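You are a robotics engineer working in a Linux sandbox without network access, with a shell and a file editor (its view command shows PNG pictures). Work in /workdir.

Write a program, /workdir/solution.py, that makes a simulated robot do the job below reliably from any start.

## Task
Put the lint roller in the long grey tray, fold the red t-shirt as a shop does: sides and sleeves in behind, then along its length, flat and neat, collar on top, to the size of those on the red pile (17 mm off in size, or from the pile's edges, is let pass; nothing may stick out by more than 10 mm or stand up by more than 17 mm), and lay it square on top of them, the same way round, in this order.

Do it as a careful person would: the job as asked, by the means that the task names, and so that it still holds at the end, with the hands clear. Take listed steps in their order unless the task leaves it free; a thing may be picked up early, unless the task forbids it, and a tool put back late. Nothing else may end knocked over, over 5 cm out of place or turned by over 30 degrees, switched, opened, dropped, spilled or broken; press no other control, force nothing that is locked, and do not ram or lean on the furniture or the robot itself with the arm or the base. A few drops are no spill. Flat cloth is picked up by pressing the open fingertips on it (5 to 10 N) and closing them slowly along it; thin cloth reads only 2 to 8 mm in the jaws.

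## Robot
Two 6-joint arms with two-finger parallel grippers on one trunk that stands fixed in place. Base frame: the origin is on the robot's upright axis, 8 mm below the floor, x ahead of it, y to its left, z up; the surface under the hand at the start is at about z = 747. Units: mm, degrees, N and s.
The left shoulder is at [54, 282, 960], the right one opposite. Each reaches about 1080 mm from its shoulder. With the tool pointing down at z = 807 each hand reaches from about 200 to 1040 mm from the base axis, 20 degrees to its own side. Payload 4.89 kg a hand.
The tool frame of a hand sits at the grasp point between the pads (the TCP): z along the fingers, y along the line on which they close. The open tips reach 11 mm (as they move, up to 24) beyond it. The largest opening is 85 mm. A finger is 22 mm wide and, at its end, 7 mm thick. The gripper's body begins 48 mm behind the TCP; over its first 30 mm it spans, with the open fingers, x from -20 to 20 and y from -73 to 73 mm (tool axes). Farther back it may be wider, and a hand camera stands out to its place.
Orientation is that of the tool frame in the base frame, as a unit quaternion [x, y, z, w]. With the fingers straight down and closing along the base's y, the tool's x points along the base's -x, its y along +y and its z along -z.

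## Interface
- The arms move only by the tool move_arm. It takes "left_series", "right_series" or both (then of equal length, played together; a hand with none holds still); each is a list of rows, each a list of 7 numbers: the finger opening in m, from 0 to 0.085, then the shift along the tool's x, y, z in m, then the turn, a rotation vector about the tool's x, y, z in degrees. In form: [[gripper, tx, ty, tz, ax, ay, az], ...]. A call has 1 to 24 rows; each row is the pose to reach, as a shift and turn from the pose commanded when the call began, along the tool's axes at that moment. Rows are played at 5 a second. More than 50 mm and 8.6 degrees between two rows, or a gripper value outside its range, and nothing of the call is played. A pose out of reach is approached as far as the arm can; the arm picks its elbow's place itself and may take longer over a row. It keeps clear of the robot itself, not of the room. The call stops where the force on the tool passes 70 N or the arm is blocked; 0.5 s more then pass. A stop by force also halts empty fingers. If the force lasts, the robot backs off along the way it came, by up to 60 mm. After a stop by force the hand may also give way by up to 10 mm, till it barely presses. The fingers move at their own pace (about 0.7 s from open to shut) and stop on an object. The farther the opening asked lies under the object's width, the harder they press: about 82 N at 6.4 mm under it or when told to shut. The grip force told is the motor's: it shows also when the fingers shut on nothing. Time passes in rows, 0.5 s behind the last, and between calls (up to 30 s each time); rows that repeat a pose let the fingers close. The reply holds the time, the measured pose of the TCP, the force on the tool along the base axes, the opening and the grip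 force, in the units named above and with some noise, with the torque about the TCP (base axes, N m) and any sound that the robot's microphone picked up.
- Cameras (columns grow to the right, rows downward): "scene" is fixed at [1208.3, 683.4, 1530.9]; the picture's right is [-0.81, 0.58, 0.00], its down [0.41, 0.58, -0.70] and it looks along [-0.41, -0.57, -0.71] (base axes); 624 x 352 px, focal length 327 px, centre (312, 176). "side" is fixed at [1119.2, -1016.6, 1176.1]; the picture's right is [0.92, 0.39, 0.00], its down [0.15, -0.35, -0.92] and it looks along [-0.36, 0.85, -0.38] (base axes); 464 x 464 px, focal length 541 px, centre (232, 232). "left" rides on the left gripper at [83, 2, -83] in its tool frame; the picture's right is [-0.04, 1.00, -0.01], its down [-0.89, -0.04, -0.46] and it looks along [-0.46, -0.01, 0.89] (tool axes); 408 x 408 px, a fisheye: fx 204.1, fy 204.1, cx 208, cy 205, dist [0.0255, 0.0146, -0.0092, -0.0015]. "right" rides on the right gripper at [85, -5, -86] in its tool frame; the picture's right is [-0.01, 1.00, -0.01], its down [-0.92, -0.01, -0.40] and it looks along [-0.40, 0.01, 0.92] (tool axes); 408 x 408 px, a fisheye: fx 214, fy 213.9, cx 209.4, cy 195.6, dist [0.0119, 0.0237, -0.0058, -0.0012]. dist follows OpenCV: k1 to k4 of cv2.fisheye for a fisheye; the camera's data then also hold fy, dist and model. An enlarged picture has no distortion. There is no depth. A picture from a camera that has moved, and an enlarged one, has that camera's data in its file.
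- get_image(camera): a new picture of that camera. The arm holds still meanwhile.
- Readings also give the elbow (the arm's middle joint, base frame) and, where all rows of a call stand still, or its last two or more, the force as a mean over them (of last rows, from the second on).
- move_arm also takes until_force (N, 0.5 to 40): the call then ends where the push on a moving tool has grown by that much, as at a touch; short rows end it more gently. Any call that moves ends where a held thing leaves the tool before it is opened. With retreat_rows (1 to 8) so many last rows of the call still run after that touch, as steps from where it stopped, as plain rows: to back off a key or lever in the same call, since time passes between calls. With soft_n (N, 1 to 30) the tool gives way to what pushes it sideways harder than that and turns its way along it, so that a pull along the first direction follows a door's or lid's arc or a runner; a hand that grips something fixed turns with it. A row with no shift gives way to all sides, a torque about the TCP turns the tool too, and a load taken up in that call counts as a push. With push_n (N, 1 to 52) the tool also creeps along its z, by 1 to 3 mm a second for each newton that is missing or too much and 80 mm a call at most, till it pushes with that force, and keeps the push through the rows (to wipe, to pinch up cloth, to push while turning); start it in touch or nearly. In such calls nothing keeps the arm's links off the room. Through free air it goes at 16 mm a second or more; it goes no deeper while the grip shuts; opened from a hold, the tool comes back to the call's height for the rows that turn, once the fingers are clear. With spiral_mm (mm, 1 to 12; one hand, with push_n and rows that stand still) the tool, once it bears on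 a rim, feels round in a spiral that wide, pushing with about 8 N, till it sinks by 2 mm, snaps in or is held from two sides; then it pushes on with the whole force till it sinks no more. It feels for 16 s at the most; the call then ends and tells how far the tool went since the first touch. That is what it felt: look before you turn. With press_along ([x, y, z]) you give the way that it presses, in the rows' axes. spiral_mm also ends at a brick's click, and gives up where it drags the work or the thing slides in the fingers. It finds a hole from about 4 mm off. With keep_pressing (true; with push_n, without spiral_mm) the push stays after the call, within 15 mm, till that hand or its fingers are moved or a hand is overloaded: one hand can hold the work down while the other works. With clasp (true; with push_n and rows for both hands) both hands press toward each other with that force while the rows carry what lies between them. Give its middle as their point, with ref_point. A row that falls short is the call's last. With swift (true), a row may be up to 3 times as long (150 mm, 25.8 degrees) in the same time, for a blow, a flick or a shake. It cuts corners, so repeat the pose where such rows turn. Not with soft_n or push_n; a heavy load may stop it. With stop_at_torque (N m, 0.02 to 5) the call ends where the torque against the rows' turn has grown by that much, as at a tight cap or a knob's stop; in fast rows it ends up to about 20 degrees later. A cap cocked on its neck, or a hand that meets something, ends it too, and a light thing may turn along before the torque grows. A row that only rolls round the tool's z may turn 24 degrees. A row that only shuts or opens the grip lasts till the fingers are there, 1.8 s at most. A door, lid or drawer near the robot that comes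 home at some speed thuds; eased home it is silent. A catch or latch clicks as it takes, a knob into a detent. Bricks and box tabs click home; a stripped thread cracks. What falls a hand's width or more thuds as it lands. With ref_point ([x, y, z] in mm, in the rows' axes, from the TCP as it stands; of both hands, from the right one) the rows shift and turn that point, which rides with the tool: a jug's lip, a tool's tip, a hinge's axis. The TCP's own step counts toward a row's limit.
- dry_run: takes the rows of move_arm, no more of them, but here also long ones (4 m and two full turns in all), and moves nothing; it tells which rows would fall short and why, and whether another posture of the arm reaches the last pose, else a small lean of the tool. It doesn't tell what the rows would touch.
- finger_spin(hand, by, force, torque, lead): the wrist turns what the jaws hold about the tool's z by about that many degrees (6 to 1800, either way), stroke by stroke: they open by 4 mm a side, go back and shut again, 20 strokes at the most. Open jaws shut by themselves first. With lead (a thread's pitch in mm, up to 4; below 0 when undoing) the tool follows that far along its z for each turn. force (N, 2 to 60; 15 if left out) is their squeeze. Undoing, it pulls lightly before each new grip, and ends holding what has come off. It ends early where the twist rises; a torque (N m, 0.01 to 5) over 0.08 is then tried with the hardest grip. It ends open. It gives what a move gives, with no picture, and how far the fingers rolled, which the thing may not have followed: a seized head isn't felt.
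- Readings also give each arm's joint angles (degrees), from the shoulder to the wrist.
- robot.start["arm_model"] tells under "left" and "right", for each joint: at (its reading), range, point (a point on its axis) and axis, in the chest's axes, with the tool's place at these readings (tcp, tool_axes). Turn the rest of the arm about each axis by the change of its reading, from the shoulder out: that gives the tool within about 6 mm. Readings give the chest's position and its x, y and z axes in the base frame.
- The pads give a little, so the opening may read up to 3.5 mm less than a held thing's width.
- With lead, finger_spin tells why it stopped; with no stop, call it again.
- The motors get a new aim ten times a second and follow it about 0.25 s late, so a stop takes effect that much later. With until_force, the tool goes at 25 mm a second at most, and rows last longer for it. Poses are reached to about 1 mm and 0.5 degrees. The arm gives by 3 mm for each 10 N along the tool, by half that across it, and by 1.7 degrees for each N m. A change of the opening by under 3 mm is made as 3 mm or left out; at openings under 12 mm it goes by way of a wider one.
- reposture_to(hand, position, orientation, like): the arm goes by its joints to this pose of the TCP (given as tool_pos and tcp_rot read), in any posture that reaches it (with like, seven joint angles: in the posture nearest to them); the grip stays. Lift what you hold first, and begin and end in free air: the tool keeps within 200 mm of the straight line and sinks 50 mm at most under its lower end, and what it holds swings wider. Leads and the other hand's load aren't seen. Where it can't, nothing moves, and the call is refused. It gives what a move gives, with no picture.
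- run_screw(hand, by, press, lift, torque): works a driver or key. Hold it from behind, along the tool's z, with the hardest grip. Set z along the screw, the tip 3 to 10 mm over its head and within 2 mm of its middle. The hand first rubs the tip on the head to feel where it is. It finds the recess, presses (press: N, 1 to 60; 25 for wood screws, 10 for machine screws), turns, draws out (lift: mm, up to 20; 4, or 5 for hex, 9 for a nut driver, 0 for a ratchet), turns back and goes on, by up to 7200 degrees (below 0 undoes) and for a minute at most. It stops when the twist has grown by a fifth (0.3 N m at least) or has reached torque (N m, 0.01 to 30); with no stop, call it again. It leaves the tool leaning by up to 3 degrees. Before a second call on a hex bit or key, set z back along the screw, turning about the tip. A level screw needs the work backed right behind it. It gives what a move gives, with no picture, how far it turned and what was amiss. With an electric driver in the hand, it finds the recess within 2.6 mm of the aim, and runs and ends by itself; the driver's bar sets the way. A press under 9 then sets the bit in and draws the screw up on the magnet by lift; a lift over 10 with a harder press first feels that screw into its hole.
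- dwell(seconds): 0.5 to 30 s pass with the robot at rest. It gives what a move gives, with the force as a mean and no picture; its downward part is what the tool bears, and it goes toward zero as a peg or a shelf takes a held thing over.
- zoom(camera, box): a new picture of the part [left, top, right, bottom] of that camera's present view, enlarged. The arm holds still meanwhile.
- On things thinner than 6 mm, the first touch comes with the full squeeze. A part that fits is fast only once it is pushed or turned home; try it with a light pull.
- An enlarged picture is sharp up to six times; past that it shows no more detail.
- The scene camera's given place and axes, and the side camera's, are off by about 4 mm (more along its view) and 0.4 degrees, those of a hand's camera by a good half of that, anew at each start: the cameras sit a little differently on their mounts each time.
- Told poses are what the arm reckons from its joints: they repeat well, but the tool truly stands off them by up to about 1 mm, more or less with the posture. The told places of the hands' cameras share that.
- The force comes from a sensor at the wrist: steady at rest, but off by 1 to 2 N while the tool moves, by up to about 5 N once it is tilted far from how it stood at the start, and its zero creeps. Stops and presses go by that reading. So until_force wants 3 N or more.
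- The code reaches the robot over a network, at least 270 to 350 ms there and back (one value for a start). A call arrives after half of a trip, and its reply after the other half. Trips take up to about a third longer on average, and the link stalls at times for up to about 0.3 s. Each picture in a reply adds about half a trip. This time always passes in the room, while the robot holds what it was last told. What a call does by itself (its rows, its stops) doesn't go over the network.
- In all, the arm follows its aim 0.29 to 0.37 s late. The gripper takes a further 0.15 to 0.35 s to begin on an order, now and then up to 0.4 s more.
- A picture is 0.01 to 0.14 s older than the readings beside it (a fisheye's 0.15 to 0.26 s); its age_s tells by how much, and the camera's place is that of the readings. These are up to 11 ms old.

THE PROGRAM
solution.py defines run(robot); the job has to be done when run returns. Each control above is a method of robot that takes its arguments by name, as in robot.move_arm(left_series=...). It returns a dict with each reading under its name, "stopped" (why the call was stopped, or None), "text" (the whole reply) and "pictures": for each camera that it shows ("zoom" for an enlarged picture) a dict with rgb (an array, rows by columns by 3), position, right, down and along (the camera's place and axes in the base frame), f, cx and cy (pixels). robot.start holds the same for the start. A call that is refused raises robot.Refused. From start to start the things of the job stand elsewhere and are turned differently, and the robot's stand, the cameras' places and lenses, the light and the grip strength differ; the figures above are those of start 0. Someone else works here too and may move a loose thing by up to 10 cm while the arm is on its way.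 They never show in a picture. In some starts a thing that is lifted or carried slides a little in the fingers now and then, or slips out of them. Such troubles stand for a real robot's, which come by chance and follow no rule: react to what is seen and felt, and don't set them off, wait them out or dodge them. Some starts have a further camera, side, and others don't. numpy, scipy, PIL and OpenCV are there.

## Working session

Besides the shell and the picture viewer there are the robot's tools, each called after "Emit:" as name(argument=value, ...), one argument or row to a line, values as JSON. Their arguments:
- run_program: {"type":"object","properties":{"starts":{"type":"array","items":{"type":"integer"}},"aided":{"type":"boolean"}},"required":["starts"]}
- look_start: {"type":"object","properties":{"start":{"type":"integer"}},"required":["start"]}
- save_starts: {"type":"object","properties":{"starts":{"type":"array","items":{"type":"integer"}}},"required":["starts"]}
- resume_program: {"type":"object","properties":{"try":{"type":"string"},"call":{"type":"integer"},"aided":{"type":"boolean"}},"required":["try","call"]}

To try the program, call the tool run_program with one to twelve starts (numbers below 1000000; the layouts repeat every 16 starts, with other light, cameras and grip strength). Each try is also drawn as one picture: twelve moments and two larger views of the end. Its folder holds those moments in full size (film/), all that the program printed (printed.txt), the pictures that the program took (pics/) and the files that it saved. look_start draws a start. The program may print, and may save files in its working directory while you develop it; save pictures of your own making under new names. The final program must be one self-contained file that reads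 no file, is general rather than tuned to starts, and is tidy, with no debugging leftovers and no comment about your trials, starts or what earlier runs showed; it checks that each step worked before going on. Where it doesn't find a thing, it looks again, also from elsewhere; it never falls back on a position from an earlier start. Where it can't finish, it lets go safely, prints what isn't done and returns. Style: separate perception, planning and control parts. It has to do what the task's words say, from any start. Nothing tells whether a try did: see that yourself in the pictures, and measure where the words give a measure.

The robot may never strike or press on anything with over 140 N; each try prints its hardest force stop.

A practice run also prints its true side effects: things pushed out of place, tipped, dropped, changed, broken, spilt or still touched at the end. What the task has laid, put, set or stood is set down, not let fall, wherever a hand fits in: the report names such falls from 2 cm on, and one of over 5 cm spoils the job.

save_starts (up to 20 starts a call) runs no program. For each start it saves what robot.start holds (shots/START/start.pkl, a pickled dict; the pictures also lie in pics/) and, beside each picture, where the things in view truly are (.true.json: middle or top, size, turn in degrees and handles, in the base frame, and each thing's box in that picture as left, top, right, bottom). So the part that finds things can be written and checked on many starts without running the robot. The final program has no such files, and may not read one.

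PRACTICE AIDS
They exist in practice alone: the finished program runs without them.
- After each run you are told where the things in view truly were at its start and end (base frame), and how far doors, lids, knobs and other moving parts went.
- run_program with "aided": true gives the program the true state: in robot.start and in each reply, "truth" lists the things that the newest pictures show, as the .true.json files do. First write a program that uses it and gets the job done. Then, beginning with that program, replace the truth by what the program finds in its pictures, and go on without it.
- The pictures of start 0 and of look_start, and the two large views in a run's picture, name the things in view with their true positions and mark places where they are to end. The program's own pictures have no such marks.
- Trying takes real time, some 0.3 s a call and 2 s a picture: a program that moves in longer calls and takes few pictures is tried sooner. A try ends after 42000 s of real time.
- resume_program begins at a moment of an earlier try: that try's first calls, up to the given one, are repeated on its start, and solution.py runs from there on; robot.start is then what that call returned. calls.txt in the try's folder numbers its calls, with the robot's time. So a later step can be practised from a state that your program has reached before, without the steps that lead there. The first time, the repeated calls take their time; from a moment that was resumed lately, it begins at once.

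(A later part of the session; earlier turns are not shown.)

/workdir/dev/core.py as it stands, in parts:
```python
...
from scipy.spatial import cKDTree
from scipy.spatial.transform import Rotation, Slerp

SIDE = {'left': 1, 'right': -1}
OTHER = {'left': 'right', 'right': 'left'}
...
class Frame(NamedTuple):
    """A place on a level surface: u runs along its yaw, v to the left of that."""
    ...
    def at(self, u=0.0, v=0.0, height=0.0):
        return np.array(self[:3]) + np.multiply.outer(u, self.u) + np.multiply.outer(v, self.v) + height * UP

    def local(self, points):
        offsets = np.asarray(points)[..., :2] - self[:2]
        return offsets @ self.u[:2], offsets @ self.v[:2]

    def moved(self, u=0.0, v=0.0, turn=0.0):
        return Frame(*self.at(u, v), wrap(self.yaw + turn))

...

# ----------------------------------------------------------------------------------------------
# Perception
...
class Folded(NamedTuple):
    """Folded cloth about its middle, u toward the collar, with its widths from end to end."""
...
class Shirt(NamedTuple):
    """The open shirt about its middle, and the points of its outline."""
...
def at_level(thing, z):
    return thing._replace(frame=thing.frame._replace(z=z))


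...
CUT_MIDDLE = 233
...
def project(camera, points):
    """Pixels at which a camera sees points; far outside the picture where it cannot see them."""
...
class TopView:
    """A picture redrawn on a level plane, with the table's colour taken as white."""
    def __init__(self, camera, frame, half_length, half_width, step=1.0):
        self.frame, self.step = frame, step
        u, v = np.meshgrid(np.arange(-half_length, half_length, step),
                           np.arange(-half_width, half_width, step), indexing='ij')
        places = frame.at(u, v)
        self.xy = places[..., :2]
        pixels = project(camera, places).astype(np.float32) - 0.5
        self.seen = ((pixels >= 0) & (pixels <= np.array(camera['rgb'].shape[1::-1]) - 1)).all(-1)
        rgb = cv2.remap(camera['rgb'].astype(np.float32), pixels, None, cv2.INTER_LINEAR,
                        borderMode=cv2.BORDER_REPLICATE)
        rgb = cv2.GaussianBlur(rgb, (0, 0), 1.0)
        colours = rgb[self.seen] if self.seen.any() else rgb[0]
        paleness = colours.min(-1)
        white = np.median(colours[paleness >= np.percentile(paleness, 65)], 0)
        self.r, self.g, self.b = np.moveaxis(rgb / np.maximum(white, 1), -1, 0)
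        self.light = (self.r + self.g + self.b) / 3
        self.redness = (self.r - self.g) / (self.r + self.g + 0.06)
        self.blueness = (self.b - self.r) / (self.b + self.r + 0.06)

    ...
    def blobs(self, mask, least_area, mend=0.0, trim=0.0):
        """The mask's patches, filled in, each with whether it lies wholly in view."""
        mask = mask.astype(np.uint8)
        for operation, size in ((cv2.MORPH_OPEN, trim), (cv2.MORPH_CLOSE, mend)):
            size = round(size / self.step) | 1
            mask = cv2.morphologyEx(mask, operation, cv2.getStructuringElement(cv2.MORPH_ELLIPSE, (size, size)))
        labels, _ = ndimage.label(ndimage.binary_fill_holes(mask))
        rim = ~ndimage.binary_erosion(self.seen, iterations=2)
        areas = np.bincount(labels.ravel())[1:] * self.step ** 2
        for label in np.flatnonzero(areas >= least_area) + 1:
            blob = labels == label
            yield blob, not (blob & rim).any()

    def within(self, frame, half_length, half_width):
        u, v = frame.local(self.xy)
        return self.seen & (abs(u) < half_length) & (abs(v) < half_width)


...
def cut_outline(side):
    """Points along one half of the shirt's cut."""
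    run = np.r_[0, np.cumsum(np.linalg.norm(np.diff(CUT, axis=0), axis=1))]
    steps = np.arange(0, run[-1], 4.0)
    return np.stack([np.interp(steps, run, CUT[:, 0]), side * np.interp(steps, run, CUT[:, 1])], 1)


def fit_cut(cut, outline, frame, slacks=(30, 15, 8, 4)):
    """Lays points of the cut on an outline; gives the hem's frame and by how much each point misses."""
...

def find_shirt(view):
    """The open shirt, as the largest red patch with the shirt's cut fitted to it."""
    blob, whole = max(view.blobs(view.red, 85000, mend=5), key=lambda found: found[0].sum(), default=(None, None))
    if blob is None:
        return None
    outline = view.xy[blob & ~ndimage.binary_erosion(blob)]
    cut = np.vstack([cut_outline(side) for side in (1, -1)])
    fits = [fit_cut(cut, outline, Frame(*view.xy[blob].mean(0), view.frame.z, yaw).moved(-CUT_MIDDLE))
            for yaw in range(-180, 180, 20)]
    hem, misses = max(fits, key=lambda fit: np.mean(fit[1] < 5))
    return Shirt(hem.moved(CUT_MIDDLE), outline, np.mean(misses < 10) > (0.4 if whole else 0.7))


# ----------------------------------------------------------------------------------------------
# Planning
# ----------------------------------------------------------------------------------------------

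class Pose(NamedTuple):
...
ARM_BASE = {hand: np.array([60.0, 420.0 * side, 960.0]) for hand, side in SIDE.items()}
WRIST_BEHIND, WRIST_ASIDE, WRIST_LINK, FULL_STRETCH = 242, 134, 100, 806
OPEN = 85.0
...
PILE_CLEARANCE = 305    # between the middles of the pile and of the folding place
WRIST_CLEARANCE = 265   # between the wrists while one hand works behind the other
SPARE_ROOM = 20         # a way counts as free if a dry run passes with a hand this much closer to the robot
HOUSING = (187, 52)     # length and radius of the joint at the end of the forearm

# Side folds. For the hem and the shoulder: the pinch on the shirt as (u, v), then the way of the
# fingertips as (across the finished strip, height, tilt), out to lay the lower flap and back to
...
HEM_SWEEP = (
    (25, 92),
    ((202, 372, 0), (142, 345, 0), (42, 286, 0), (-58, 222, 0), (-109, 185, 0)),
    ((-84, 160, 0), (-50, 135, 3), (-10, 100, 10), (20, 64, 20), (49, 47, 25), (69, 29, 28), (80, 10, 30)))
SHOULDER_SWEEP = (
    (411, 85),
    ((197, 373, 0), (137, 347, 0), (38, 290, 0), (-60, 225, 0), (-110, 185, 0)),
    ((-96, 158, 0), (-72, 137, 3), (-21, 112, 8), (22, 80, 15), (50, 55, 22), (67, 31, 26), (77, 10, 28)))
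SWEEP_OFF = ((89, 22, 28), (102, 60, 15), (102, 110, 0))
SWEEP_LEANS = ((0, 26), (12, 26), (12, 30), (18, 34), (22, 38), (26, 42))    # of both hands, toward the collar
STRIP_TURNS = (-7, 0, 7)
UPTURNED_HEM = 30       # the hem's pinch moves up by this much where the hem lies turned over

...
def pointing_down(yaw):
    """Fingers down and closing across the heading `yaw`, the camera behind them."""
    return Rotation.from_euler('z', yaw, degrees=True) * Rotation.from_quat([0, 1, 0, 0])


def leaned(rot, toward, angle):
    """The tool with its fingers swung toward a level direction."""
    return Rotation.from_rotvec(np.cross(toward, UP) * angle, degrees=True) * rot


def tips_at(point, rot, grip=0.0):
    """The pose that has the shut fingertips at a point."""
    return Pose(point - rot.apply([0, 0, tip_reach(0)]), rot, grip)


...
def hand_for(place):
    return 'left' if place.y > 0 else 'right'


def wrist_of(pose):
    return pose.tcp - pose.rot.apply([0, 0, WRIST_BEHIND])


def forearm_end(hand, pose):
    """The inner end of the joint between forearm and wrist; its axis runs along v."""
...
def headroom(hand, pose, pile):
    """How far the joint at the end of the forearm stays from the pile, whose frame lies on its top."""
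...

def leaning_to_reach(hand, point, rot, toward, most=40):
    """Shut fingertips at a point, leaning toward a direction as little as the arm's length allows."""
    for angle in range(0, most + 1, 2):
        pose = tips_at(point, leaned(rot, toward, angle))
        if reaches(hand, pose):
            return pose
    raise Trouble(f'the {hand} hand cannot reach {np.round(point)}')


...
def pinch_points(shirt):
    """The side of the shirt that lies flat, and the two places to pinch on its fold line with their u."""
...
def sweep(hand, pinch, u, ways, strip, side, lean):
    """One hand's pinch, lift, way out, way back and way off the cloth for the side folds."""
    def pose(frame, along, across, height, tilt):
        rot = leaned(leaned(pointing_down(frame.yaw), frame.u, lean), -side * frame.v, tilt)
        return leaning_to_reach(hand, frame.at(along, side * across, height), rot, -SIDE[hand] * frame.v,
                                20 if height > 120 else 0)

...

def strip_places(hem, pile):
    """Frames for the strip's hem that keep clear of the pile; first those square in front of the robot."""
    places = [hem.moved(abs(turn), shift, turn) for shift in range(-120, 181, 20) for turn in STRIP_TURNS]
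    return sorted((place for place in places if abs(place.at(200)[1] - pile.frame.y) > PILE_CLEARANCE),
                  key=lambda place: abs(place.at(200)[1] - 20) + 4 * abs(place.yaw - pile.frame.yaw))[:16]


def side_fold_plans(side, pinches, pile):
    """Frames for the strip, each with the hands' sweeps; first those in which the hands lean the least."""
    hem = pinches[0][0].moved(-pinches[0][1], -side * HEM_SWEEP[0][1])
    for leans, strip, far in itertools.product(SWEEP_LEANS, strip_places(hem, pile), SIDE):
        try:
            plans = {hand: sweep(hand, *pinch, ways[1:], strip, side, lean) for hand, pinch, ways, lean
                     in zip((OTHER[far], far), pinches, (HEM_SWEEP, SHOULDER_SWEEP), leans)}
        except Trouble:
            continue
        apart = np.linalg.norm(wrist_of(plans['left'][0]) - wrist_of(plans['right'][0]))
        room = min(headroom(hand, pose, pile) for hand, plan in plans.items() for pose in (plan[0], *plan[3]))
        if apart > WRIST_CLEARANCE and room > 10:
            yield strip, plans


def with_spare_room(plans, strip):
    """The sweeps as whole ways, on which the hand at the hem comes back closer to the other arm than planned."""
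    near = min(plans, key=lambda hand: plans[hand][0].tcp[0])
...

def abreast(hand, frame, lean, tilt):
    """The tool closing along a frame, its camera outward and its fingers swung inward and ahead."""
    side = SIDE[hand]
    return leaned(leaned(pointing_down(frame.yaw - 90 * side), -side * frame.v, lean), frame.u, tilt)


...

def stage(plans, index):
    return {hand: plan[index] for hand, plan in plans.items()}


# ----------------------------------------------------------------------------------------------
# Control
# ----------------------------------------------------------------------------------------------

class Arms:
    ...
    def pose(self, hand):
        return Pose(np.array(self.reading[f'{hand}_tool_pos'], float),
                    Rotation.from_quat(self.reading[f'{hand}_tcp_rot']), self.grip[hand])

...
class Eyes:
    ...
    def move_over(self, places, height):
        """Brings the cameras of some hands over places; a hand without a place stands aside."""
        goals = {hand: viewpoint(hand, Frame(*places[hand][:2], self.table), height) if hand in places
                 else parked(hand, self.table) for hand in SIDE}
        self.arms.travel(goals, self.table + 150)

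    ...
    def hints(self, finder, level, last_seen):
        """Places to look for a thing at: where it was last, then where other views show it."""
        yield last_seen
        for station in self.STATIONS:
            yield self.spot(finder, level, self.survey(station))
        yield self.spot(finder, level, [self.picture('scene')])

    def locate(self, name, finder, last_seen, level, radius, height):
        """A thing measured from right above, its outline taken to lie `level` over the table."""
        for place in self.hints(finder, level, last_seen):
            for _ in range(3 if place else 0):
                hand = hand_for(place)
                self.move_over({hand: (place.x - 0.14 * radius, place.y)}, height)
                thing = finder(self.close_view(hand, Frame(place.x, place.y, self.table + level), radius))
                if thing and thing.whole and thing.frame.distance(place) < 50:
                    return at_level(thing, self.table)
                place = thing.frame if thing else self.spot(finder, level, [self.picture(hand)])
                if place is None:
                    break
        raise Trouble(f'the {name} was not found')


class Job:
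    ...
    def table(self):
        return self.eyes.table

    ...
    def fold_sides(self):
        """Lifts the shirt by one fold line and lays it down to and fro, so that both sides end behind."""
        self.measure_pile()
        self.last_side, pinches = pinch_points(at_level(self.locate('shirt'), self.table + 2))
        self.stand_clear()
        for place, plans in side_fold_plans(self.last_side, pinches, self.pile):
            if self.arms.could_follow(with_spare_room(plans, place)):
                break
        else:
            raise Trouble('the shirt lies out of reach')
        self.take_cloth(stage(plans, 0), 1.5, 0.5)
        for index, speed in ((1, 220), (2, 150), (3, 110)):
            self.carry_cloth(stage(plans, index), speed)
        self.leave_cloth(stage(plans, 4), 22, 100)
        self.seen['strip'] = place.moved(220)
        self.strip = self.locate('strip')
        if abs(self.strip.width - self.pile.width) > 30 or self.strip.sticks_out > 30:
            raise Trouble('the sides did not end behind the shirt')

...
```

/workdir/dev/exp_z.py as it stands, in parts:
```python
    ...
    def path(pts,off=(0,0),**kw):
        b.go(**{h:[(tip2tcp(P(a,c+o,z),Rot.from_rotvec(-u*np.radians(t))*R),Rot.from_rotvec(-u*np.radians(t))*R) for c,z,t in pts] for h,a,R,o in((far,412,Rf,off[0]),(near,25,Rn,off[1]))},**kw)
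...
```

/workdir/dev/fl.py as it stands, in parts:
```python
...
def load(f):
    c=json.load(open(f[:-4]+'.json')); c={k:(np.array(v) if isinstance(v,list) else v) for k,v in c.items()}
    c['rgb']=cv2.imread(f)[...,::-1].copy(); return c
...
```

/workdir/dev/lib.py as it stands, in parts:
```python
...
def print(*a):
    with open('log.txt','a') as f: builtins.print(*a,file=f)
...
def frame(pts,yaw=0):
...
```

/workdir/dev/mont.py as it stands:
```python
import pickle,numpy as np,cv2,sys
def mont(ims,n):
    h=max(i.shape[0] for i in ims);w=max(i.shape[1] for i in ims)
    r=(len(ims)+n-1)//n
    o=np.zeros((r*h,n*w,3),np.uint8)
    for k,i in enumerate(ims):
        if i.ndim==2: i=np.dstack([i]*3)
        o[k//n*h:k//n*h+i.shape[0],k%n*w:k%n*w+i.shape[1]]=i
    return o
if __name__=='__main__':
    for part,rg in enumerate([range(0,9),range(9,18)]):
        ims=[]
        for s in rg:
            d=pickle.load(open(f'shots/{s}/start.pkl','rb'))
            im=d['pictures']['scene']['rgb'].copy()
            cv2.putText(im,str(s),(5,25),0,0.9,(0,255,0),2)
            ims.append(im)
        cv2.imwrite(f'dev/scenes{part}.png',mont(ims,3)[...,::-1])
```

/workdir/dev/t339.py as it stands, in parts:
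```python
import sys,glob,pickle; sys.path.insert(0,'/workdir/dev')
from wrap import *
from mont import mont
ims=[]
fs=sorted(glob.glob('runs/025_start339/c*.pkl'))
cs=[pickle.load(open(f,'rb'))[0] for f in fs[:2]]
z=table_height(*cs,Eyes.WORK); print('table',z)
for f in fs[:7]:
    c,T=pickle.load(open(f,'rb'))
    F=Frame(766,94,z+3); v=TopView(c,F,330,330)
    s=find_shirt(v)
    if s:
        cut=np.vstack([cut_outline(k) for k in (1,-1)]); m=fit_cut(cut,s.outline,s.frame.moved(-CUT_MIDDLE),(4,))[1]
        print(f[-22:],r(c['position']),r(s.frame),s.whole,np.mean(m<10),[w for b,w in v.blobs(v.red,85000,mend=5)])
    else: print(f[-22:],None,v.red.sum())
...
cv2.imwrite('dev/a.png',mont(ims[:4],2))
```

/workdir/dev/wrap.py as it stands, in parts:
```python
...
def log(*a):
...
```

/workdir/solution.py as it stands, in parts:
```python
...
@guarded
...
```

View /workdir/dev/a.png

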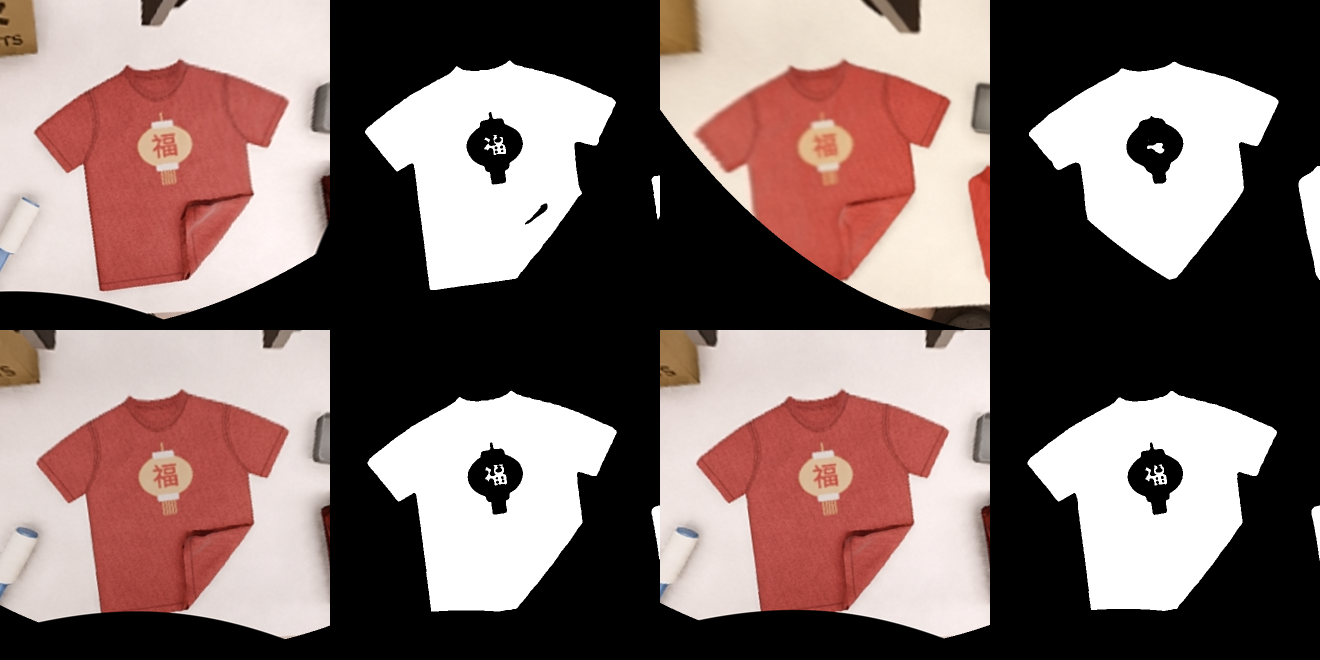

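```bash
cd /workdir && python - <<'E'
s=open('dev/core.py').read()
s=s.replace("""        self.seen = ((pixels >= 0) & (pixels <= np.array(camera['rgb'].shape[1::-1]) - 1)).all(-1)
""","""        self.seen = ((pixels >= 0) & (pixels <= np.array(camera['rgb'].shape[1::-1]) - 1)).all(-1)
        self.inner = ndimage.binary_erosion(self.seen, iterations=2)
""")
s=s.replace("""        rim = ~ndimage.binary_erosion(self.seen, iterations=2)
""","")
s=s.replace("yield blob, not (blob & rim).any()","yield blob, self.inner[blob].all()")
s=s.replace("""    def within(self, frame, half_length, half_width):""","""    def shows(self, points):
        cells = np.array(self.frame.local(points)) / self.step + np.array(self.seen.shape)[:, None] / 2
        return ndimage.map_coordinates(self.inner, cells, order=0).all()

    def within(self, frame, half_length, half_width):""")
a=s.index('def find_shirt'); b=s.index('# ------',a)
s=s[:a]+'''def find_shirt(view):
    """The open shirt, as the largest red patch with the shirt's cut fitted to it."""
    blob = max((blob for blob, _ in view.blobs(view.red, 85000, mend=5)), key=np.sum, default=None)
    if blob is None:
        return None
    outline = view.xy[blob & ~ndimage.binary_erosion(blob) & view.inner]
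    cut = np.vstack([cut_outline(side) for side in (1, -1)])
    fits = [fit_cut(cut, outline, Frame(*view.xy[blob].mean(0), view.frame.z, yaw).moved(-CUT_MIDDLE))
            for yaw in range(-180, 180, 20)]
    hem, misses = max(fits, key=lambda fit: np.mean(fit[1] < 5))
    middle = hem.moved(CUT_MIDDLE)
    in_view = view.shows(middle.at(*(1.03 * (cut - (CUT_MIDDLE, 0))).T))
    return Shirt(middle, outline, in_view and np.mean(misses < 10) > 0.4)


'''+s[b:]
s=s.replace("""        \"\"\"A thing measured from right above, its outline taken to lie `level` over the table.\"\"\"
        for place in self.hints(finder, level, last_seen):
            for _ in range(3 if place else 0):
                hand = hand_for(place)
                self.move_over({hand: (place.x - 0.14 * radius, place.y)}, height)""","""        \"\"\"A thing measured from right above, its outline taken to lie `level` over the table.

        The hands' cameras look ahead, so each further look is taken from farther back.
        \"\"\"
        for place in self.hints(finder, level, last_seen):
            for setback in (0.14, 0.26, 0.38) if place else ():
                hand = hand_for(place)
                self.move_over({hand: (place.x - setback * radius, place.y)}, height)""")
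open('dev/core.py','w').write(s)
E
cat > dev/t_cams.py <<'E'
import sys,glob,pickle; sys.path.insert(0,'/workdir/dev')
from wrap import *
R=[]
for d in sorted(glob.glob('runs/0[12]*')):
    for f in sorted(glob.glob(d+'/c00[23]_*.pkl')):
        c,_=pickle.load(open(f,'rb'))
        if c.get('model')!='fisheye': continue
        p=np.array(c['position']); b=np.arange(0,400); q=project(c,p-np.c_[b,0*b,0*b+440])
        ok=((q>0)&(q<408)).all(1); R.append((b[ok].max(),d[5:],round(float(np.degrees(np.arccos(-c['along'][2]))),1),round(c['f'])))
R.sort(); print(len(R),R[:6],R[len(R)//2],R[-2:])
E
python dev/t_cams.py; python dev/t339.py
cat > dev/t_arms.py <<'E'
"""replays side-fold planning of aided runs and gives the least distance between the arms' links"""
import sys,glob,pickle,re,ast; sys.path.insert(0,'/workdir/dev')
from wrap import *
def links(hand,pose):
    e=forearm_end(hand,pose); w=wrist_of(pose); z=pose.rot.apply([0,0,1]); s=SIDE[hand]
    f=e.at(0,s*127); b=ARM_BASE[hand]-s*7*e.v; d=f-b; D=np.linalg.norm(d); d/=D
    a=(425**2-392**2+D*D)/(2*D); n=np.cross(d,e.v); el=b+a*d+np.sqrt(max(0,425**2-a*a))*n*np.sign(n[2])
    l=(w-e.at())/100
    return dict(upper=(b-s*131*e.v,el-s*131*e.v),elbow=(el,el-s*131*e.v),fore=(el,f),house=(f,e.at()),link=(e.at(),w),tool=(w,pose.tcp-60*z))
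def dist(P):
    A,B=[{k:np.linspace(*v,25) for k,v in links(h,P[h]).items()} for h in SIDE]
    return min((round(np.linalg.norm(a[:,None]-b,axis=2).min()),'L'+i,'R'+j) for i,a in A.items() for j,b in B.items())
E
python - <<'E'
import pickle,numpy as np
s=pickle.load(open(sorted(__import__('glob').glob('/workdir/shots/*/start.pkl'))[0],'rb'))
m=s['arm_model']['left']
print({k:(v if k!='joints' else None) for k,v in m.items()} if isinstance(m,dict) else m)
for j in m.get('joints',[]): print(j)
E
```

```text
312 [(np.int64(166), '019_start272', 30.4, 213), (np.int64(177), '023_start318', 30.0, 209), (np.int64(177), '024_start318', 30.0, 209), (np.int64(180), '025_start339', 30.1, 205), (np.int64(183), '011_start224', 29.2, 208), (np.int64(190), '023_start313', 29.5, 219)] (np.int64(253), '023_start312', 21.5, 211) [(np.int64(353), '015_start253', 21.4, 201), (np.int64(353), '016_start253', 21.4, 201)]
table 742.0
339/c002_left_left.pkl [692, 324, 1186] [755, 85, 745, 6] False 0.6146788990825688 [np.True_]
9/c003_right_right.pkl [695, -334, 1187] [752, 87, 745, 9] False 0.47477064220183485 [np.False_]
339/c005_left_left.pkl [710, 79, 1182] [753, 81, 745, 7] False 0.5802752293577982 [np.False_]
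339/c007_left_left.pkl [709, 75, 1181] [753, 81, 745, 7] False 0.5756880733944955 [np.False_]
339/c009_left_left.pkl [709, 74, 1182] [753, 81, 745, 7] False 0.5779816513761468 [np.False_]
339/c011_left_left.pkl [691, 324, 1182] [754, 86, 745, 6] False 0.5986238532110092 [np.True_]
9/c012_right_right.pkl [695, -336, 1183] [751, 86, 745, 9] False 0.47477064220183485 [np.False_]
{'at': [2.51, 16.68, 0.0, 89.99, 106.7, 89.94, 2.63], 'range': [[-170.0, 170.0], [-95.0, 112.0], [0.0, 0.0], [2.0, 164.0], [-66.0, 273.0], [-170.0, 170.0], [-175.0, 175.0]], 'point': [[60.0, 420.0, 0.0], [54.0, 282.1, 0.0], [54.0, 282.1, 0.0], [181.6, 407.7, 407.1], [556.7, 391.3, 294.7], [551.2, 264.4, 294.7], [651.1, 259.9, 194.7]], 'axis': [[0.0, 0.0, -1.0], [0.0437, 0.999, 0.0], [0.0, 0.0, 0.0], [0.0437, 0.999, 0.0], [-0.0437, -0.999, 0.0], [0.999, -0.0437, 0.0005], [-0.0004, 0.0011, 1.0]], 'slides': [False, False, False, False, False, False, False], 'tcp': [651.2, 259.7, 52.7], 'tool_axes': [[-1.0, -0.0023, -0.0004], [-0.0023, 1.0, -0.0011], [0.0004, -0.0011, -1.0]]}
```

```bash
cd /workdir && cat >> dev/t_arms.py <<'E'
def replay(d):
    mv=[l.replace(', ',',') for l in open(d+'/moves.txt')]
    P=[{h:(np.array(ast.literal_eval(a)),float(g)) for h,a,g in re.findall(r'([lr]):(\S+) g([\d.]+)',l)} for l in mv]
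    I=[k for k,p in enumerate(P) if len(p)==2 and max(g for _,g in p.values())<6 and p['l'][0][2]>1050]
    if not I: return
    i=I[0]; A,B,C=P[i-1],P[i],P[i+1]
    side=int(np.sign(B['l'][0][1]-C['l'][0][1])); far='left' if C['l'][0][0]>C['r'][0][0] else 'right'; near=OTHER[far]
    from scipy.optimize import least_squares
    share=.6 if d[5:8]=='025' and d[-3:] in('300','280','316','328') else 1
    t=open(d+'/log.txt').read(); tz=float(re.findall(r'\d shirt \[\S+ \S+ (\S+),',t)[-1])+2
    n=int(re.findall(r'#(\d+) rt\d+ shirt',t)[-1]); c,_=pickle.load(open(glob.glob(d+f'/c{n:03d}_*')[0],'rb'))
    S=ast.literal_eval(re.findall(r'\d shirt (\[.*?\])',t)[-1])
    sd,pin=pinch_points(at_level(find_shirt(TopView(c,Frame(S[0],S[1],tz+1),330,330)),tz))
    best=None
    for leans in SWEEP_LEANS:
        e=sum(np.linalg.norm((tips_at(p.at(),leaned(pointing_down(p.yaw),p.u,l)).tcp-A[h[0]][0])[:2]) for h,(p,_),l in zip((near,far),pin,leans))
        if not best or e<best[0]: best=(e,leans)
    leans=best[1]; sc=lambda w,k:[(a,h,t*k) for a,h,t in w]
    def mk(x):
        st=Frame(x[0],x[1],tz,x[2]); o={}
        for h,(p,u),W,l,k in zip((near,far),pin,(HEM_SWEEP,SHOULDER_SWEEP),leans,(share,1)):
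            o[h]=[tips_at(st.at(u,side*a,hh),leaned(leaned(pointing_down(st.yaw),st.u,l),-side*st.v,tt*k)) for a,hh,tt in (W[1][-1],*W[2],*SWEEP_OFF)]
        return o
    x=least_squares(lambda x:np.concatenate([(mk(x)[h][0].tcp-C[h[0]][0])[:2] for h in SIDE]),[540,0,0]).x
    o=mk(x); D=[dist({h:o[h][k] for h in SIDE}) for k in range(len(o['left']))]
    bad=any('other arm' in l for l in mv[i:i+6])
    return min(D),d[5:8]+'_'+d[-3:],side,leans,r(x),[q[0] for q in D[4:]],'BAD' if bad else ''
if __name__=='__main__':
    R=[q for b in sys.argv[1:] for d in sorted(glob.glob(f'runs/{b}_*')) if (q:=replay(d))]
    for q in sorted(R)[:24]: print(*[str(a).replace(', ',',') for a in q])
E
python dev/t_arms.py 022 023 025
```

```text
(98,'Lfore','Rlink') 022_292 1 (0,26) [534,47,-10] [123,112,103,98,103,116,143] 
(101,'Lfore','Rlink') 022_299 1 (0,26) [557,81,-5] [126,115,106,101,106,119,146] 
(115,'Llink','Rfore') 023_328 -1 (0,26) [561,-74,1] [140,129,120,115,120,133,160] 
(118,'Llink','Rfore') 023_319 -1 (0,26) [550,-60,2] [143,132,123,118,123,136,162] 
(121,'Llink','Rfore') 023_332 -1 (22,38) [545,-54,8] [139,131,124,121,122,129,132] BAD
(121,'Llink','Rfore') 025_328 -1 (12,30) [563,-113,9] [139,131,124,121,122,121,122] BAD
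(123,'Llink','Rfore') 023_312 -1 (0,26) [555,-51,1] [148,137,128,123,128,141,168] 
(123,'Llink','Rfore') 025_344 -1 (0,26) [552,-52,1] [148,137,128,123,128,141,167] 
(130,'Lfore','Rlink') 022_288 1 (0,26) [550,52,1] [155,144,135,130,135,148,173] 
(130,'Llink','Rfore') 023_316 -1 (12,30) [530,-12,7] [151,143,134,130,134,144,158] BAD
(131,'Lfore','Rlink') 023_318 1 (0,26) [555,49,1] [156,145,136,131,136,149,175] 
(131,'Llink','Rfore') 022_296 -1 (12,30) [557,-37,3] [149,141,135,131,135,142,156] 
(132,'Llink','Rfore') 022_303 -1 (12,30) [552,-57,2] [152,143,135,132,134,144,156] 
(134,'Llink','Relbow') 025_280 -1 (18,34) [548,-24,9] [150,142,136,135,134,138,138] BAD
(140,'Lfore','Rlink') 023_309 1 (0,26) [541,27,1] [163,153,144,140,144,157,181] 
(141,'Llink','Rfore') 025_364 -1 (0,26) [533,-17,0] [165,154,146,141,146,159,182] 
(142,'Lfore','Rlink') 022_290 1 (0,26) [502,20,-2] [164,154,146,142,146,157,180] 
(143,'Lupper','Rhouse') 022_301 1 (12,26) [541,35,-2] [153,149,144,144,143,148,156] 
(146,'Llink','Relbow') 025_300 -1 (12,26) [533,-34,7] [160,154,148,148,147,148,146] 
(146,'Llink','Relbow') 025_316 -1 (12,26) [534,-32,7] [160,154,148,148,147,148,146] 
(149,'Llink','Rfore') 025_351 -1 (0,26) [554,-40,-5] [172,162,153,149,153,166,183] 
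(149,'Lupper','Rhouse') 022_294 1 (12,26) [535,23,-3] [158,154,150,149,149,154,160] 
(152,'Lfore','Rlink') 023_311 1 (0,26) [532,11,3] [176,165,157,152,157,169,183] 
(152,'Lhouse','Rupper') 025_348 -1 (12,26) [543,-32,0] [161,157,153,152,152,156,163] 
```

```bash
cd /workdir && python - <<'E'
s=open('dev/t_arms.py').read()
s=s.replace("return min((round(np.linalg.norm(a[:,None]-b,axis=2).min()),'L'+i,'R'+j) for i,a in A.items() for j,b in B.items())","""if P['left'].tcp[0]>P['right'].tcp[0]: A,B=B,A
    return {'n'+i+'-f'+j:round(np.linalg.norm(a[:,None]-b,axis=2).min()) for i,a in A.items() for j,b in B.items()}""")
s=s[:s.index("    return min(D),")]+'''    return {k:min(q[k] for q in D) for k in D[0]},d[5:8]+'_'+d[-3:],side,leans,r(x),bad,D
if __name__=='__main__':
    R=[q for b in sys.argv[1:] for d in sorted(glob.glob(f'runs/{b}_*')) if (q:=replay(d))]
    pickle.dump(R,open('dev/arms.pkl','wb'))
    for k in R[0][0]:
        b=[q[0][k] for q in R if q[5]]; g=sorted((q[0][k],q[1]) for q in R if not q[5])
        if min(b)<200: print(k,'bad',b,'ok',[x[0] for x in g[:6]],g[0][1])
    print([q[1:5] for q in R if q[5]])
'''
open('dev/t_arms.py','w').write(s)
E
python dev/t_arms.py 022 023 025
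```

```text
nhouse-fupper bad [136, 126, 146, 122] ok [134, 136, 138, 138, 141, 143] 022_296
nhouse-felbow bad [136, 132, 147, 122] ok [134, 136, 138, 140, 141, 144] 022_296
nhouse-ffore bad [204, 197, 241, 198] ok [163, 165, 180, 184, 189, 189] 022_292
nlink-fupper bad [136, 126, 134, 122] ok [134, 136, 138, 138, 141, 143] 022_296
nlink-felbow bad [136, 132, 134, 122] ok [134, 136, 138, 140, 141, 144] 022_296
nlink-ffore bad [130, 121, 157, 121] ok [98, 101, 115, 118, 123, 123] 022_292
ntool-fupper bad [161, 134, 140, 156] ok [154, 154, 160, 161, 163, 163] 025_300
ntool-felbow bad [161, 134, 140, 155] ok [154, 154, 160, 161, 163, 163] 025_300
ntool-ffore bad [130, 121, 157, 121] ok [98, 101, 115, 118, 123, 123] 022_292
ntool-fhouse bad [201, 189, 198, 200] ok [153, 180, 180, 181, 181, 181] 023_310
ntool-flink bad [201, 189, 198, 200] ok [153, 180, 180, 181, 181, 181] 023_310
[('023_316', -1, (12, 30), [530, -12, 7]), ('023_332', -1, (22, 38), [545, -54, 8]), ('025_280', -1, (18, 34), [548, -24, 9]), ('025_328', -1, (12, 30), [563, -113, 9])]
```

```bash
cd /workdir && python - <<'E'
s=open('dev/core.py').read()
a=s.index('def side_fold_plans'); b=s.index('def abreast(')
new='''def side_fold_plans(side, pinches, pile):
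    """Frames for the strip, each with the hands' sweeps; first those in which the hands lean the least."""
    hem = pinches[0][0].moved(-pinches[0][1], -side * HEM_SWEEP[0][1])
    for far_lean, near_lean, strip, far in itertools.product(FAR_LEANS, NEAR_LEANS, strip_places(hem, pile), SIDE):
        near = OTHER[far]
        try:
            plans = {far: sweep(far, *pinches[1], SHOULDER_SWEEP[1:], strip, side, far_lean),
                     near: sweep(near, *pinches[0], HEM_SWEEP[1:], strip, side, near_lean)}
        except Trouble:
            continue
        ways = whole_ways(plans)
        if (all(elbow_room(near, *poses) > 0 for poses in zip(ways[near], ways[far]))
                and all(headroom(hand, pose, pile) > 10 for hand, way in ways.items() for pose in way)):
            yield strip, plans


'''
s=s[:a]+new+s[b:]
s=s.replace("with_spare_room(plans, place)","whole_ways(plans)")
s=s.replace('''def stage(plans, index):
    return {hand: plan[index] for hand, plan in plans.items()}
''','''def stage(plans, index):
    return {hand: plan[index] for hand, plan in plans.items()}


def whole_ways(plans):
    return {hand: [start, *itertools.chain(*legs)] for hand, (start, *legs) in plans.items()}
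''')
s=s.replace('''def leaning_to_reach(''','''def elbow_room(near, near_pose, far_pose):
    """How much room one wrist has to spare from the other arm, which reaches past it."""
    far = OTHER[near]
    end = forearm_end(far, far_pose).moved(0, SIDE[far] * WRIST_ASIDE)
    span = end.at() - ARM_BASE[far]
    stretch = np.linalg.norm(span)
    rise = np.arccos(min(1, (UPPER_ARM ** 2 + stretch ** 2 - FOREARM ** 2) / (2 * UPPER_ARM * stretch)))
    elbow = ARM_BASE[far] + Rotation.from_rotvec(-rise * end.v).apply(span) * UPPER_ARM / stretch
    parts = {'elbow': np.linspace(elbow, elbow - SIDE[far] * WRIST_ASIDE * end.v, 8),
             'forearm': np.linspace(elbow, end.at(), 16),
             'wrist': [wrist_of(far_pose)]}
    wrist = np.linspace(forearm_end(near, near_pose).at(), wrist_of(near_pose), 5)
    return min(cdist(wrist, points).min() - ARM_CLEARANCES[part] for part, points in parts.items())


def leaning_to_reach(''')
s=s.replace("from scipy.spatial.transform","from scipy.spatial.distance import cdist\nfrom scipy.spatial.transform")
s=s.replace("WRIST_BEHIND, WRIST_ASIDE, WRIST_LINK, FULL_STRETCH = 242, 134, 100, 806","UPPER_ARM, FOREARM, FULL_STRETCH = 425, 392, 806\nWRIST_BEHIND, WRIST_ASIDE, WRIST_LINK = 242, 134, 100")
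s=s.replace("WRIST_CLEARANCE = 265   # between the wrists while one hand works behind the other\n","")
s=s.replace("SPARE_ROOM = 20         # a way counts as free if a dry run passes with a hand this much closer to the robot\n","SPARE_ROOM = 20         # a way near the body counts as free if a dry run passes this much nearer still\n")
s=s.replace("# length and radius of the joint at the end of the forearm\n","# length and radius of the joint at the end of the forearm\nARM_CLEARANCES = {'elbow': 150, 'forearm': 110, 'wrist': 250}   # from the other arm's wrist, between the axes\n")
s=s.replace("SWEEP_LEANS = ((0, 26), (12, 26), (12, 30), (18, 34), (22, 38), (26, 42))    # of both hands, toward the collar","NEAR_LEANS, FAR_LEANS = (0, 6, 12, 18), (26, 30, 34, 38, 42)    # of the two hands, toward the collar")
s=s.replace("STRIP_TURNS = (-7, 0, 7)\n","STRIP_TURNS = (-7, 0, 7)    # against the open shirt\n")
open('dev/core.py','w').write(s)
E
awk 'length>120' dev/core.py; cat > dev/t_plans.py <<'E'
"""side-fold plans for recorded shirt pictures"""
import sys,glob,pickle,re,ast,time; sys.path.insert(0,'/workdir/dev')
from wrap import *
from multiprocessing import Pool
def one(d):
    t=open(d+'/log.txt').read()
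    try:
        S=ast.literal_eval(re.findall(r'\d shirt (\[.*?\])',t)[-1]); P=ast.literal_eval(re.findall(r'\d pile (\[.*?\])',t)[0])
    except IndexError: return
    n=int(re.findall(r'#(\d+) rt\d+ shirt',t)[-1]); c,_=pickle.load(open(glob.glob(d+f'/c{n:03d}_*')[0],'rb'))
    sh=find_shirt(TopView(c,Frame(S[0],S[1],S[2]+3),330,330)); side,pin=pinch_points(at_level(sh,S[2]+2))
    pile=Folded(Frame(P[0],P[1],P[2]+62,P[3]),221,np.array([181.]),0,True); t0=time.process_time()
    N=int(d.split('start')[-1]); q=next(side_fold_plans(side,pin,pile),None)
    if not q: return N%16,N,'NONE'
    st,pl=q; far,near=pl; w=whole_ways(pl)
    lean=[round(float(np.degrees(np.arccos(min(1,-pl[h][0].rot.apply([0,0,1])[2]))))) for h in (near,far)]
    return N%16,N,f"{'' if sh.whole else 'CUT '}{side:+d}{far[0]} y{st.y:.0f} a{st.yaw:.0f} {lean[0]}/{lean[1]} r{min(elbow_room(near,*p) for p in zip(w[near],w[far])):.0f}"+(f" t{time.process_time()-t0:.0f}" if time.process_time()-t0>3 else '')
if __name__=='__main__':
    R=sorted(set(q for q in Pool(4).map(one,[d for b in sys.argv[1:] for d in sorted(glob.glob(f'runs/{b}_*'))]) if q))
    for L,g in itertools.groupby(R,lambda q:q[0]): print(L,'; '.join(q[2] for q in g))
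E
python dev/t_plans.py 019 022 023 025
```

```text
0 +1l y27 a1 0/26 r7
1 +1l y-6 a10 0/26 r19; +1l y-25 a10 0/26 r20
2 +1l y30 a-1 0/26 r12; +1l y13 a-1 0/26 r19
3 +1l y-4 a7 0/26 r14
4 +1l y31 a-3 0/26 r5; +1l y24 a-3 0/26 r6
5 +1l y28 a-1 0/26 r7; +1l y27 a-1 0/26 r6
6 +1l y28 a-2 0/26 r5; +1l y21 a-3 0/26 r3; CUT +1l y22 a-3 6/26 r12
7 +1l y10 a2 0/26 r17; +1l y11 a2 0/26 r16
8 NONE; NONE; NONE; NONE; -1r y8 a2 18/34 r1
9 -1r y-1 a-1 6/26 r12; -1r y-2 a-1 6/26 r14; -1r y-6 a-1 6/26 r15
10 -1r y8 a-4 0/30 r1; -1r y4 a-4 6/30 r22; -1r y1 a-4 0/30 r2
11 +1l y32 a2 0/26 r11; +1l y35 a2 0/26 r8
12 -1r y-32 a1 0/26 r3; -1r y-33 a1 0/26 r3; -1r y-31 a1 0/26 r3; -1r y-32 a1 0/26 r3; -1r y-14 a1 12/30 r1; -1r y-33 a1 0/26 r2; -1r y-16 a1 0/26 r7
13 +1l y8 a5 0/26 r15; +1l y10 a5 0/26 r13
14 +1l y26 a7 0/30 r3; +1l y29 a7 0/26 r19
15 -1r y-40 a-2 0/26 r4; -1r y-40 a-4 0/26 r9; -1r y-22 a-4 0/26 r13; -1r y-40 a-4 0/26 r10
```

```bash
cd /workdir && cat > dev/t_room.py <<'E'
import sys; sys.path.insert(0,'/workdir/dev')
from wrap import *
import core
side=-1; hem=Frame(541,7,749,9.5); pin=[(hem.moved(u,side*v),u) for u,v in (HEM_SWEEP[0],SHOULDER_SWEEP[0])]
pile=Folded(Frame(685,-410,809,-3),221,np.array([181.]),0,True)
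def room(x,y,yaw,nl,fl,part):
    st=Frame(x,y,749,yaw)
    try: pl={'right':sweep('right',*pin[1],SHOULDER_SWEEP[1:],st,side,fl),'left':sweep('left',*pin[0],HEM_SWEEP[1:],st,side,nl)}
    except Trouble: return '--'
    w=whole_ways(pl); core.ARM_CLEARANCES={k:(0 if k==part else -999) for k in ('elbow','forearm','wrist')}
    q=[elbow_room('left',*p) for p in zip(w['left'],w['right'])]
    return f'{min(q):.0f}@{np.argmin(q)}'
for nl,fl in((0,26),(0,30),(-4,26),(0,22)):
  for x in (530,550):
    for yaw in (2,-4):
        print(nl,fl,x,yaw,' | '.join(' '.join(room(x,y,yaw,nl,fl,p) for p in('elbow','forearm','wrist')) for y in (-70,-50,-30,-10,10)))
E
python dev/t_room.py
```

```text
0 26 530 2 153@16 126@15 271@6 | 154@16 132@15 271@6 | 154@15 137@15 271@6 | 155@15 143@15 271@6 | -- -- --
0 26 530 -4 169@16 147@15 271@6 | 171@15 153@15 271@6 | 172@15 159@15 271@6 | 174@15 164@15 271@6 | 177@15 166@0 271@6
0 26 550 2 145@16 122@15 271@6 | 146@15 128@15 271@6 | -- -- -- | -- -- -- | -- -- --
0 26 550 -4 161@16 144@15 271@6 | 162@15 149@15 271@6 | 164@15 155@15 271@6 | -- -- -- | -- -- --
0 30 530 2 153@16 120@15 255@0 | 154@16 125@15 255@0 | 154@15 131@15 255@0 | 155@15 136@15 255@0 | 157@15 141@15 255@0
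0 30 530 -4 167@16 140@15 255@0 | 169@15 145@15 255@0 | 171@15 151@15 255@0 | 172@15 157@15 255@0 | 175@15 162@15 255@0
0 30 550 2 146@16 116@15 255@0 | 147@15 122@15 255@0 | 148@15 127@15 255@0 | -- -- -- | -- -- --
0 30 550 -4 160@15 137@15 255@0 | 161@15 142@15 255@0 | 163@15 148@15 255@0 | 165@15 153@15 255@0 | -- -- --
-4 26 530 2 159@16 123@15 252@6 | 160@16 128@15 252@6 | 161@15 133@15 252@6 | 162@15 138@15 252@6 | -- -- --
-4 26 530 -4 171@16 142@15 252@6 | 173@15 147@15 252@6 | 174@15 153@15 252@6 | 176@15 158@15 252@6 | 178@15 163@15 252@6
-4 26 550 2 153@16 119@15 252@6 | 154@15 125@15 252@6 | -- -- -- | -- -- -- | -- -- --
-4 26 550 -4 164@15 139@15 252@6 | 166@15 144@15 252@6 | 167@15 150@15 252@6 | -- -- -- | -- -- --
0 22 530 2 150@16 133@15 287@6 | 151@16 138@15 287@6 | -- -- -- | -- -- -- | -- -- --
0 22 530 -4 168@14 155@15 287@6 | 170@14 160@15 287@6 | 172@15 166@15 287@6 | 173@1 168@0 287@6 | -- -- --
0 22 550 2 141@16 128@15 287@0 | -- -- -- | -- -- -- | -- -- -- | -- -- --
0 22 550 -4 159@16 151@15 287@6 | 161@15 156@15 287@6 | -- -- -- | -- -- -- | -- -- --
```

```bash
cd /workdir && python - <<'E'
s=open('dev/core.py').read()
a=s.index('def strip_places'); b=s.index('def side_fold_plans(')
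new='''def strip_places(hem, pile):
    """Frames for the strip's hem that keep clear of the pile; first those in front of the robot and in line with it."""
    def awkwardness(place):
        return abs(place.at(200)[1] - 20) + 4 * abs(place.yaw - pile.frame.yaw) + 0.3 * (place.yaw - hem.yaw) ** 2

    places = [hem.moved(0, shift, turn) for shift in range(-120, 181, 20) for turn in STRIP_TURNS]
    clear = [place for place in places if abs(place.at(200)[1] - pile.frame.y) > PILE_CLEARANCE]
    return sorted(clear, key=awkwardness)[:30]


'''.replace("first those in front of the robot and in line with it","first those before the robot and turned like it")
s=s[:a]+new+s[b:]
s=s.replace('''"""Frames for the strip's hem that keep clear of the pile; first those before the robot and turned like it."""''','''"""Frames for the strip's hem clear of the pile; first those in front of the robot, turned like the pile."""''')
s=s.replace("STRIP_TURNS = (-7, 0, 7)    #","STRIP_TURNS = (-11, -7, 0, 7, 11)   #")
open('dev/core.py','w').write(s)
E
awk 'length>120' dev/core.py; python dev/t_plans.py 017 019 022 023 025
```

```text
0 +1l y23 a1 0/26 r6; +1l y27 a1 0/26 r7
1 +1l y-24 a10 0/26 r17; +1l y-6 a10 0/26 r19; +1l y-25 a10 0/26 r20
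2 +1l y11 a-0 0/26 r21; +1l y30 a-1 0/26 r12; +1l y13 a-1 0/26 r19
3 +1l y-2 a7 0/26 r19; +1l y-4 a7 0/26 r14
4 +1l y31 a-3 0/26 r5; +1l y24 a-3 0/26 r6
5 +1l y27 a-1 0/26 r3; +1l y28 a-1 0/26 r7; +1l y27 a-1 0/26 r6
6 +1l y3 a4 0/26 r15; +1l y27 a-2 0/26 r8; +1l y1 a4 0/26 r14; CUT +1l y21 a-3 6/26 r13
7 +1l y10 a2 0/26 r17; +1l y11 a2 0/26 r16
8 -1r y-25 a-1 0/26 r7; -1r y-32 a-1 0/26 r7; CUT -1r y-14 a-1 0/26 r11; -1r y-34 a-2 0/26 r7; -1r y-35 a-2 0/26 r8; -1r y-13 a-2 0/26 r12
9 -1r y-1 a-1 6/26 r13; -1r y-1 a-1 6/26 r12; -1r y-2 a-1 6/26 r14; -1r y-6 a-1 6/26 r15
10 -1r y25 a-11 0/26 r13; -1r y28 a-11 0/26 r16; -1r y24 a-11 0/26 r15; -1r y21 a-11 0/26 r18
11 +1l y50 a2 0/26 r5; +1l y32 a2 0/26 r11; +1l y35 a2 0/26 r8
12 -1r y6 a-2 0/26 r9; -1r y6 a-3 0/26 r13; -1r y7 a-3 0/26 r14; -1r y8 a-3 0/26 r14; -1r y-15 a-3 0/26 r11; -1r y6 a-3 0/26 r13; -1r y23 a-3 0/26 r16
13 +1l y33 a-2 0/26 r3; +1l y8 a5 0/26 r15; +1l y10 a5 0/26 r13
14 +1l y26 a7 0/26 r18; +1l y29 a7 0/26 r21
15 -1r y3 a-8 0/26 r17; -1r y-1 a-6 0/26 r11; -1r y-1 a-8 0/26 r15; -1r y-2 a-8 0/26 r17; -1r y-1 a-8 0/26 r19
```

```bash
cd /workdir && cp dev/core.py dev/core_026.py && cp dev/core.py solution.py && python -m pyflakes solution.py 2>&1 | head; cat dev/u.py; head -3 dev/ends.txt; ls runs/020_start292 runs/020_start292/pics | head -40
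```

```text
python3.13: No module named pyflakes
"""unaided batch: python dev/u.py BATCH  -> dev/a.png (strip, packet, stack per start); truth of pile top at end in dev/ends.txt"""
import sys,glob,json,os; sys.path.insert(0,'/workdir/dev')
from wrap import *
from mont import mont
def load(f):
    c=json.load(open(f[:-4]+'.json')); c={k:(np.array(v) if isinstance(v,list) else v) for k,v in c.items()}
    c['rgb']=cv2.imread(f)[...,::-1].copy(); return c
ends={int(l.split()[0]):[float(x) for x in l.split()[1:]] for l in open('dev/ends.txt') if l.strip()}
ims=[]
sel=[int(a) for a in sys.argv[2:]]
for d in sorted(glob.glob(f'runs/{sys.argv[1]}_*')):
    N=int(d.split('start')[-1])
    if sel and N not in sel: continue
    x,y,z,yaw=ends[N][:4]; P=Frame(x,y,z+10.5,yaw+90); T=z-52.5
    fs=sorted(glob.glob(d+'/pics/*.png')); fs=[f for i,f in enumerate(fs) if not(i+1<len(fs) and 'zoom' in fs[i+1])]
    cs=[load(f) for f in fs[-4:]]
    near=lambda c:Frame(c['position'][0]+30,c['position'][1],T)
    s=find_folded(TopView(cs[0],near(cs[0])._replace(z=T+8),290,290),(370,490),near(cs[0]))
    k=find_folded(TopView(cs[1],near(cs[1])._replace(z=T+20),165,165),(170,310),near(cs[1]))
    p=find_folded(TopView(cs[2],P._replace(z=T+52,yaw=0),160,160),(170,310),P)
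    e=find_folded(TopView(cs[3],P._replace(z=T+76,yaw=0),160,160),(170,330),P)
    if None in(s,k,p,e): print(N,'incomplete'); continue
    w=lambda t:str(r(t.widths[np.linspace(0,len(t.widths)-1,4).astype(int)])).replace(' ','')
    v=TopView(cs[3],P._replace(z=T+76),160,160); b=max(v.blobs(v.red,18000,mend=9,trim=3),key=lambda b:b[0].sum())[0]; U,V=P.local(v.xy[b])
    print(N,f'strip L{s.length:.0f}{w(s)} o{s.sticks_out:.0f} | pk L{k.length:.0f}{w(k)} o{k.sticks_out:.0f} | pile {p.length:.0f}x{p.width:.0f} | end L{e.length:.0f}{w(e)} o{e.sticks_out:.0f} u{r([U.min(),U.max()])} v{r([V.min(),V.max()])} yaw{e.frame.yaw-P.yaw:.1f}')
    a=rect(cs[0],s.frame,240,120,1.6); b=rect(cs[1],k.frame,150,120); c=rect(cs[3],P._replace(z=T+76),150,125).copy()
    cv2.rectangle(c,(125-94,150-114),(125+94,150+114),(0,255,0),1); cv2.putText(c,str(N),(2,14),0,.5,(255,0,0),1)
    ims.append(np.hstack([a,b,c]))
cv2.imwrite('dev/a.png',mont(ims,3 if len(ims)>4 else 2))
288 670 -427 799 -91
290 556 -438 788 -91
291 657 -308 783 -81
runs/020_start292:
calls.txt
film
film.png
pics
printed.txt
solution.py

runs/020_start292/pics:
000_left.json
000_left.png
000_right.json
000_right.png
000_scene.json
000_scene.png
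000_side.json
000_side.png
002_left.json
002_left.png
003_right.json
003_right.png
006_right.json
006_right.png
008_right.json
008_right.png
009_zoom.json
009_zoom.png
012_left.json
012_left.png
013_zoom.json
013_zoom.png
016_left.json
016_left.png
030_left.json
030_left.png
032_zoom.json
032_zoom.png
035_right.json
035_right.png
046_right.json
```

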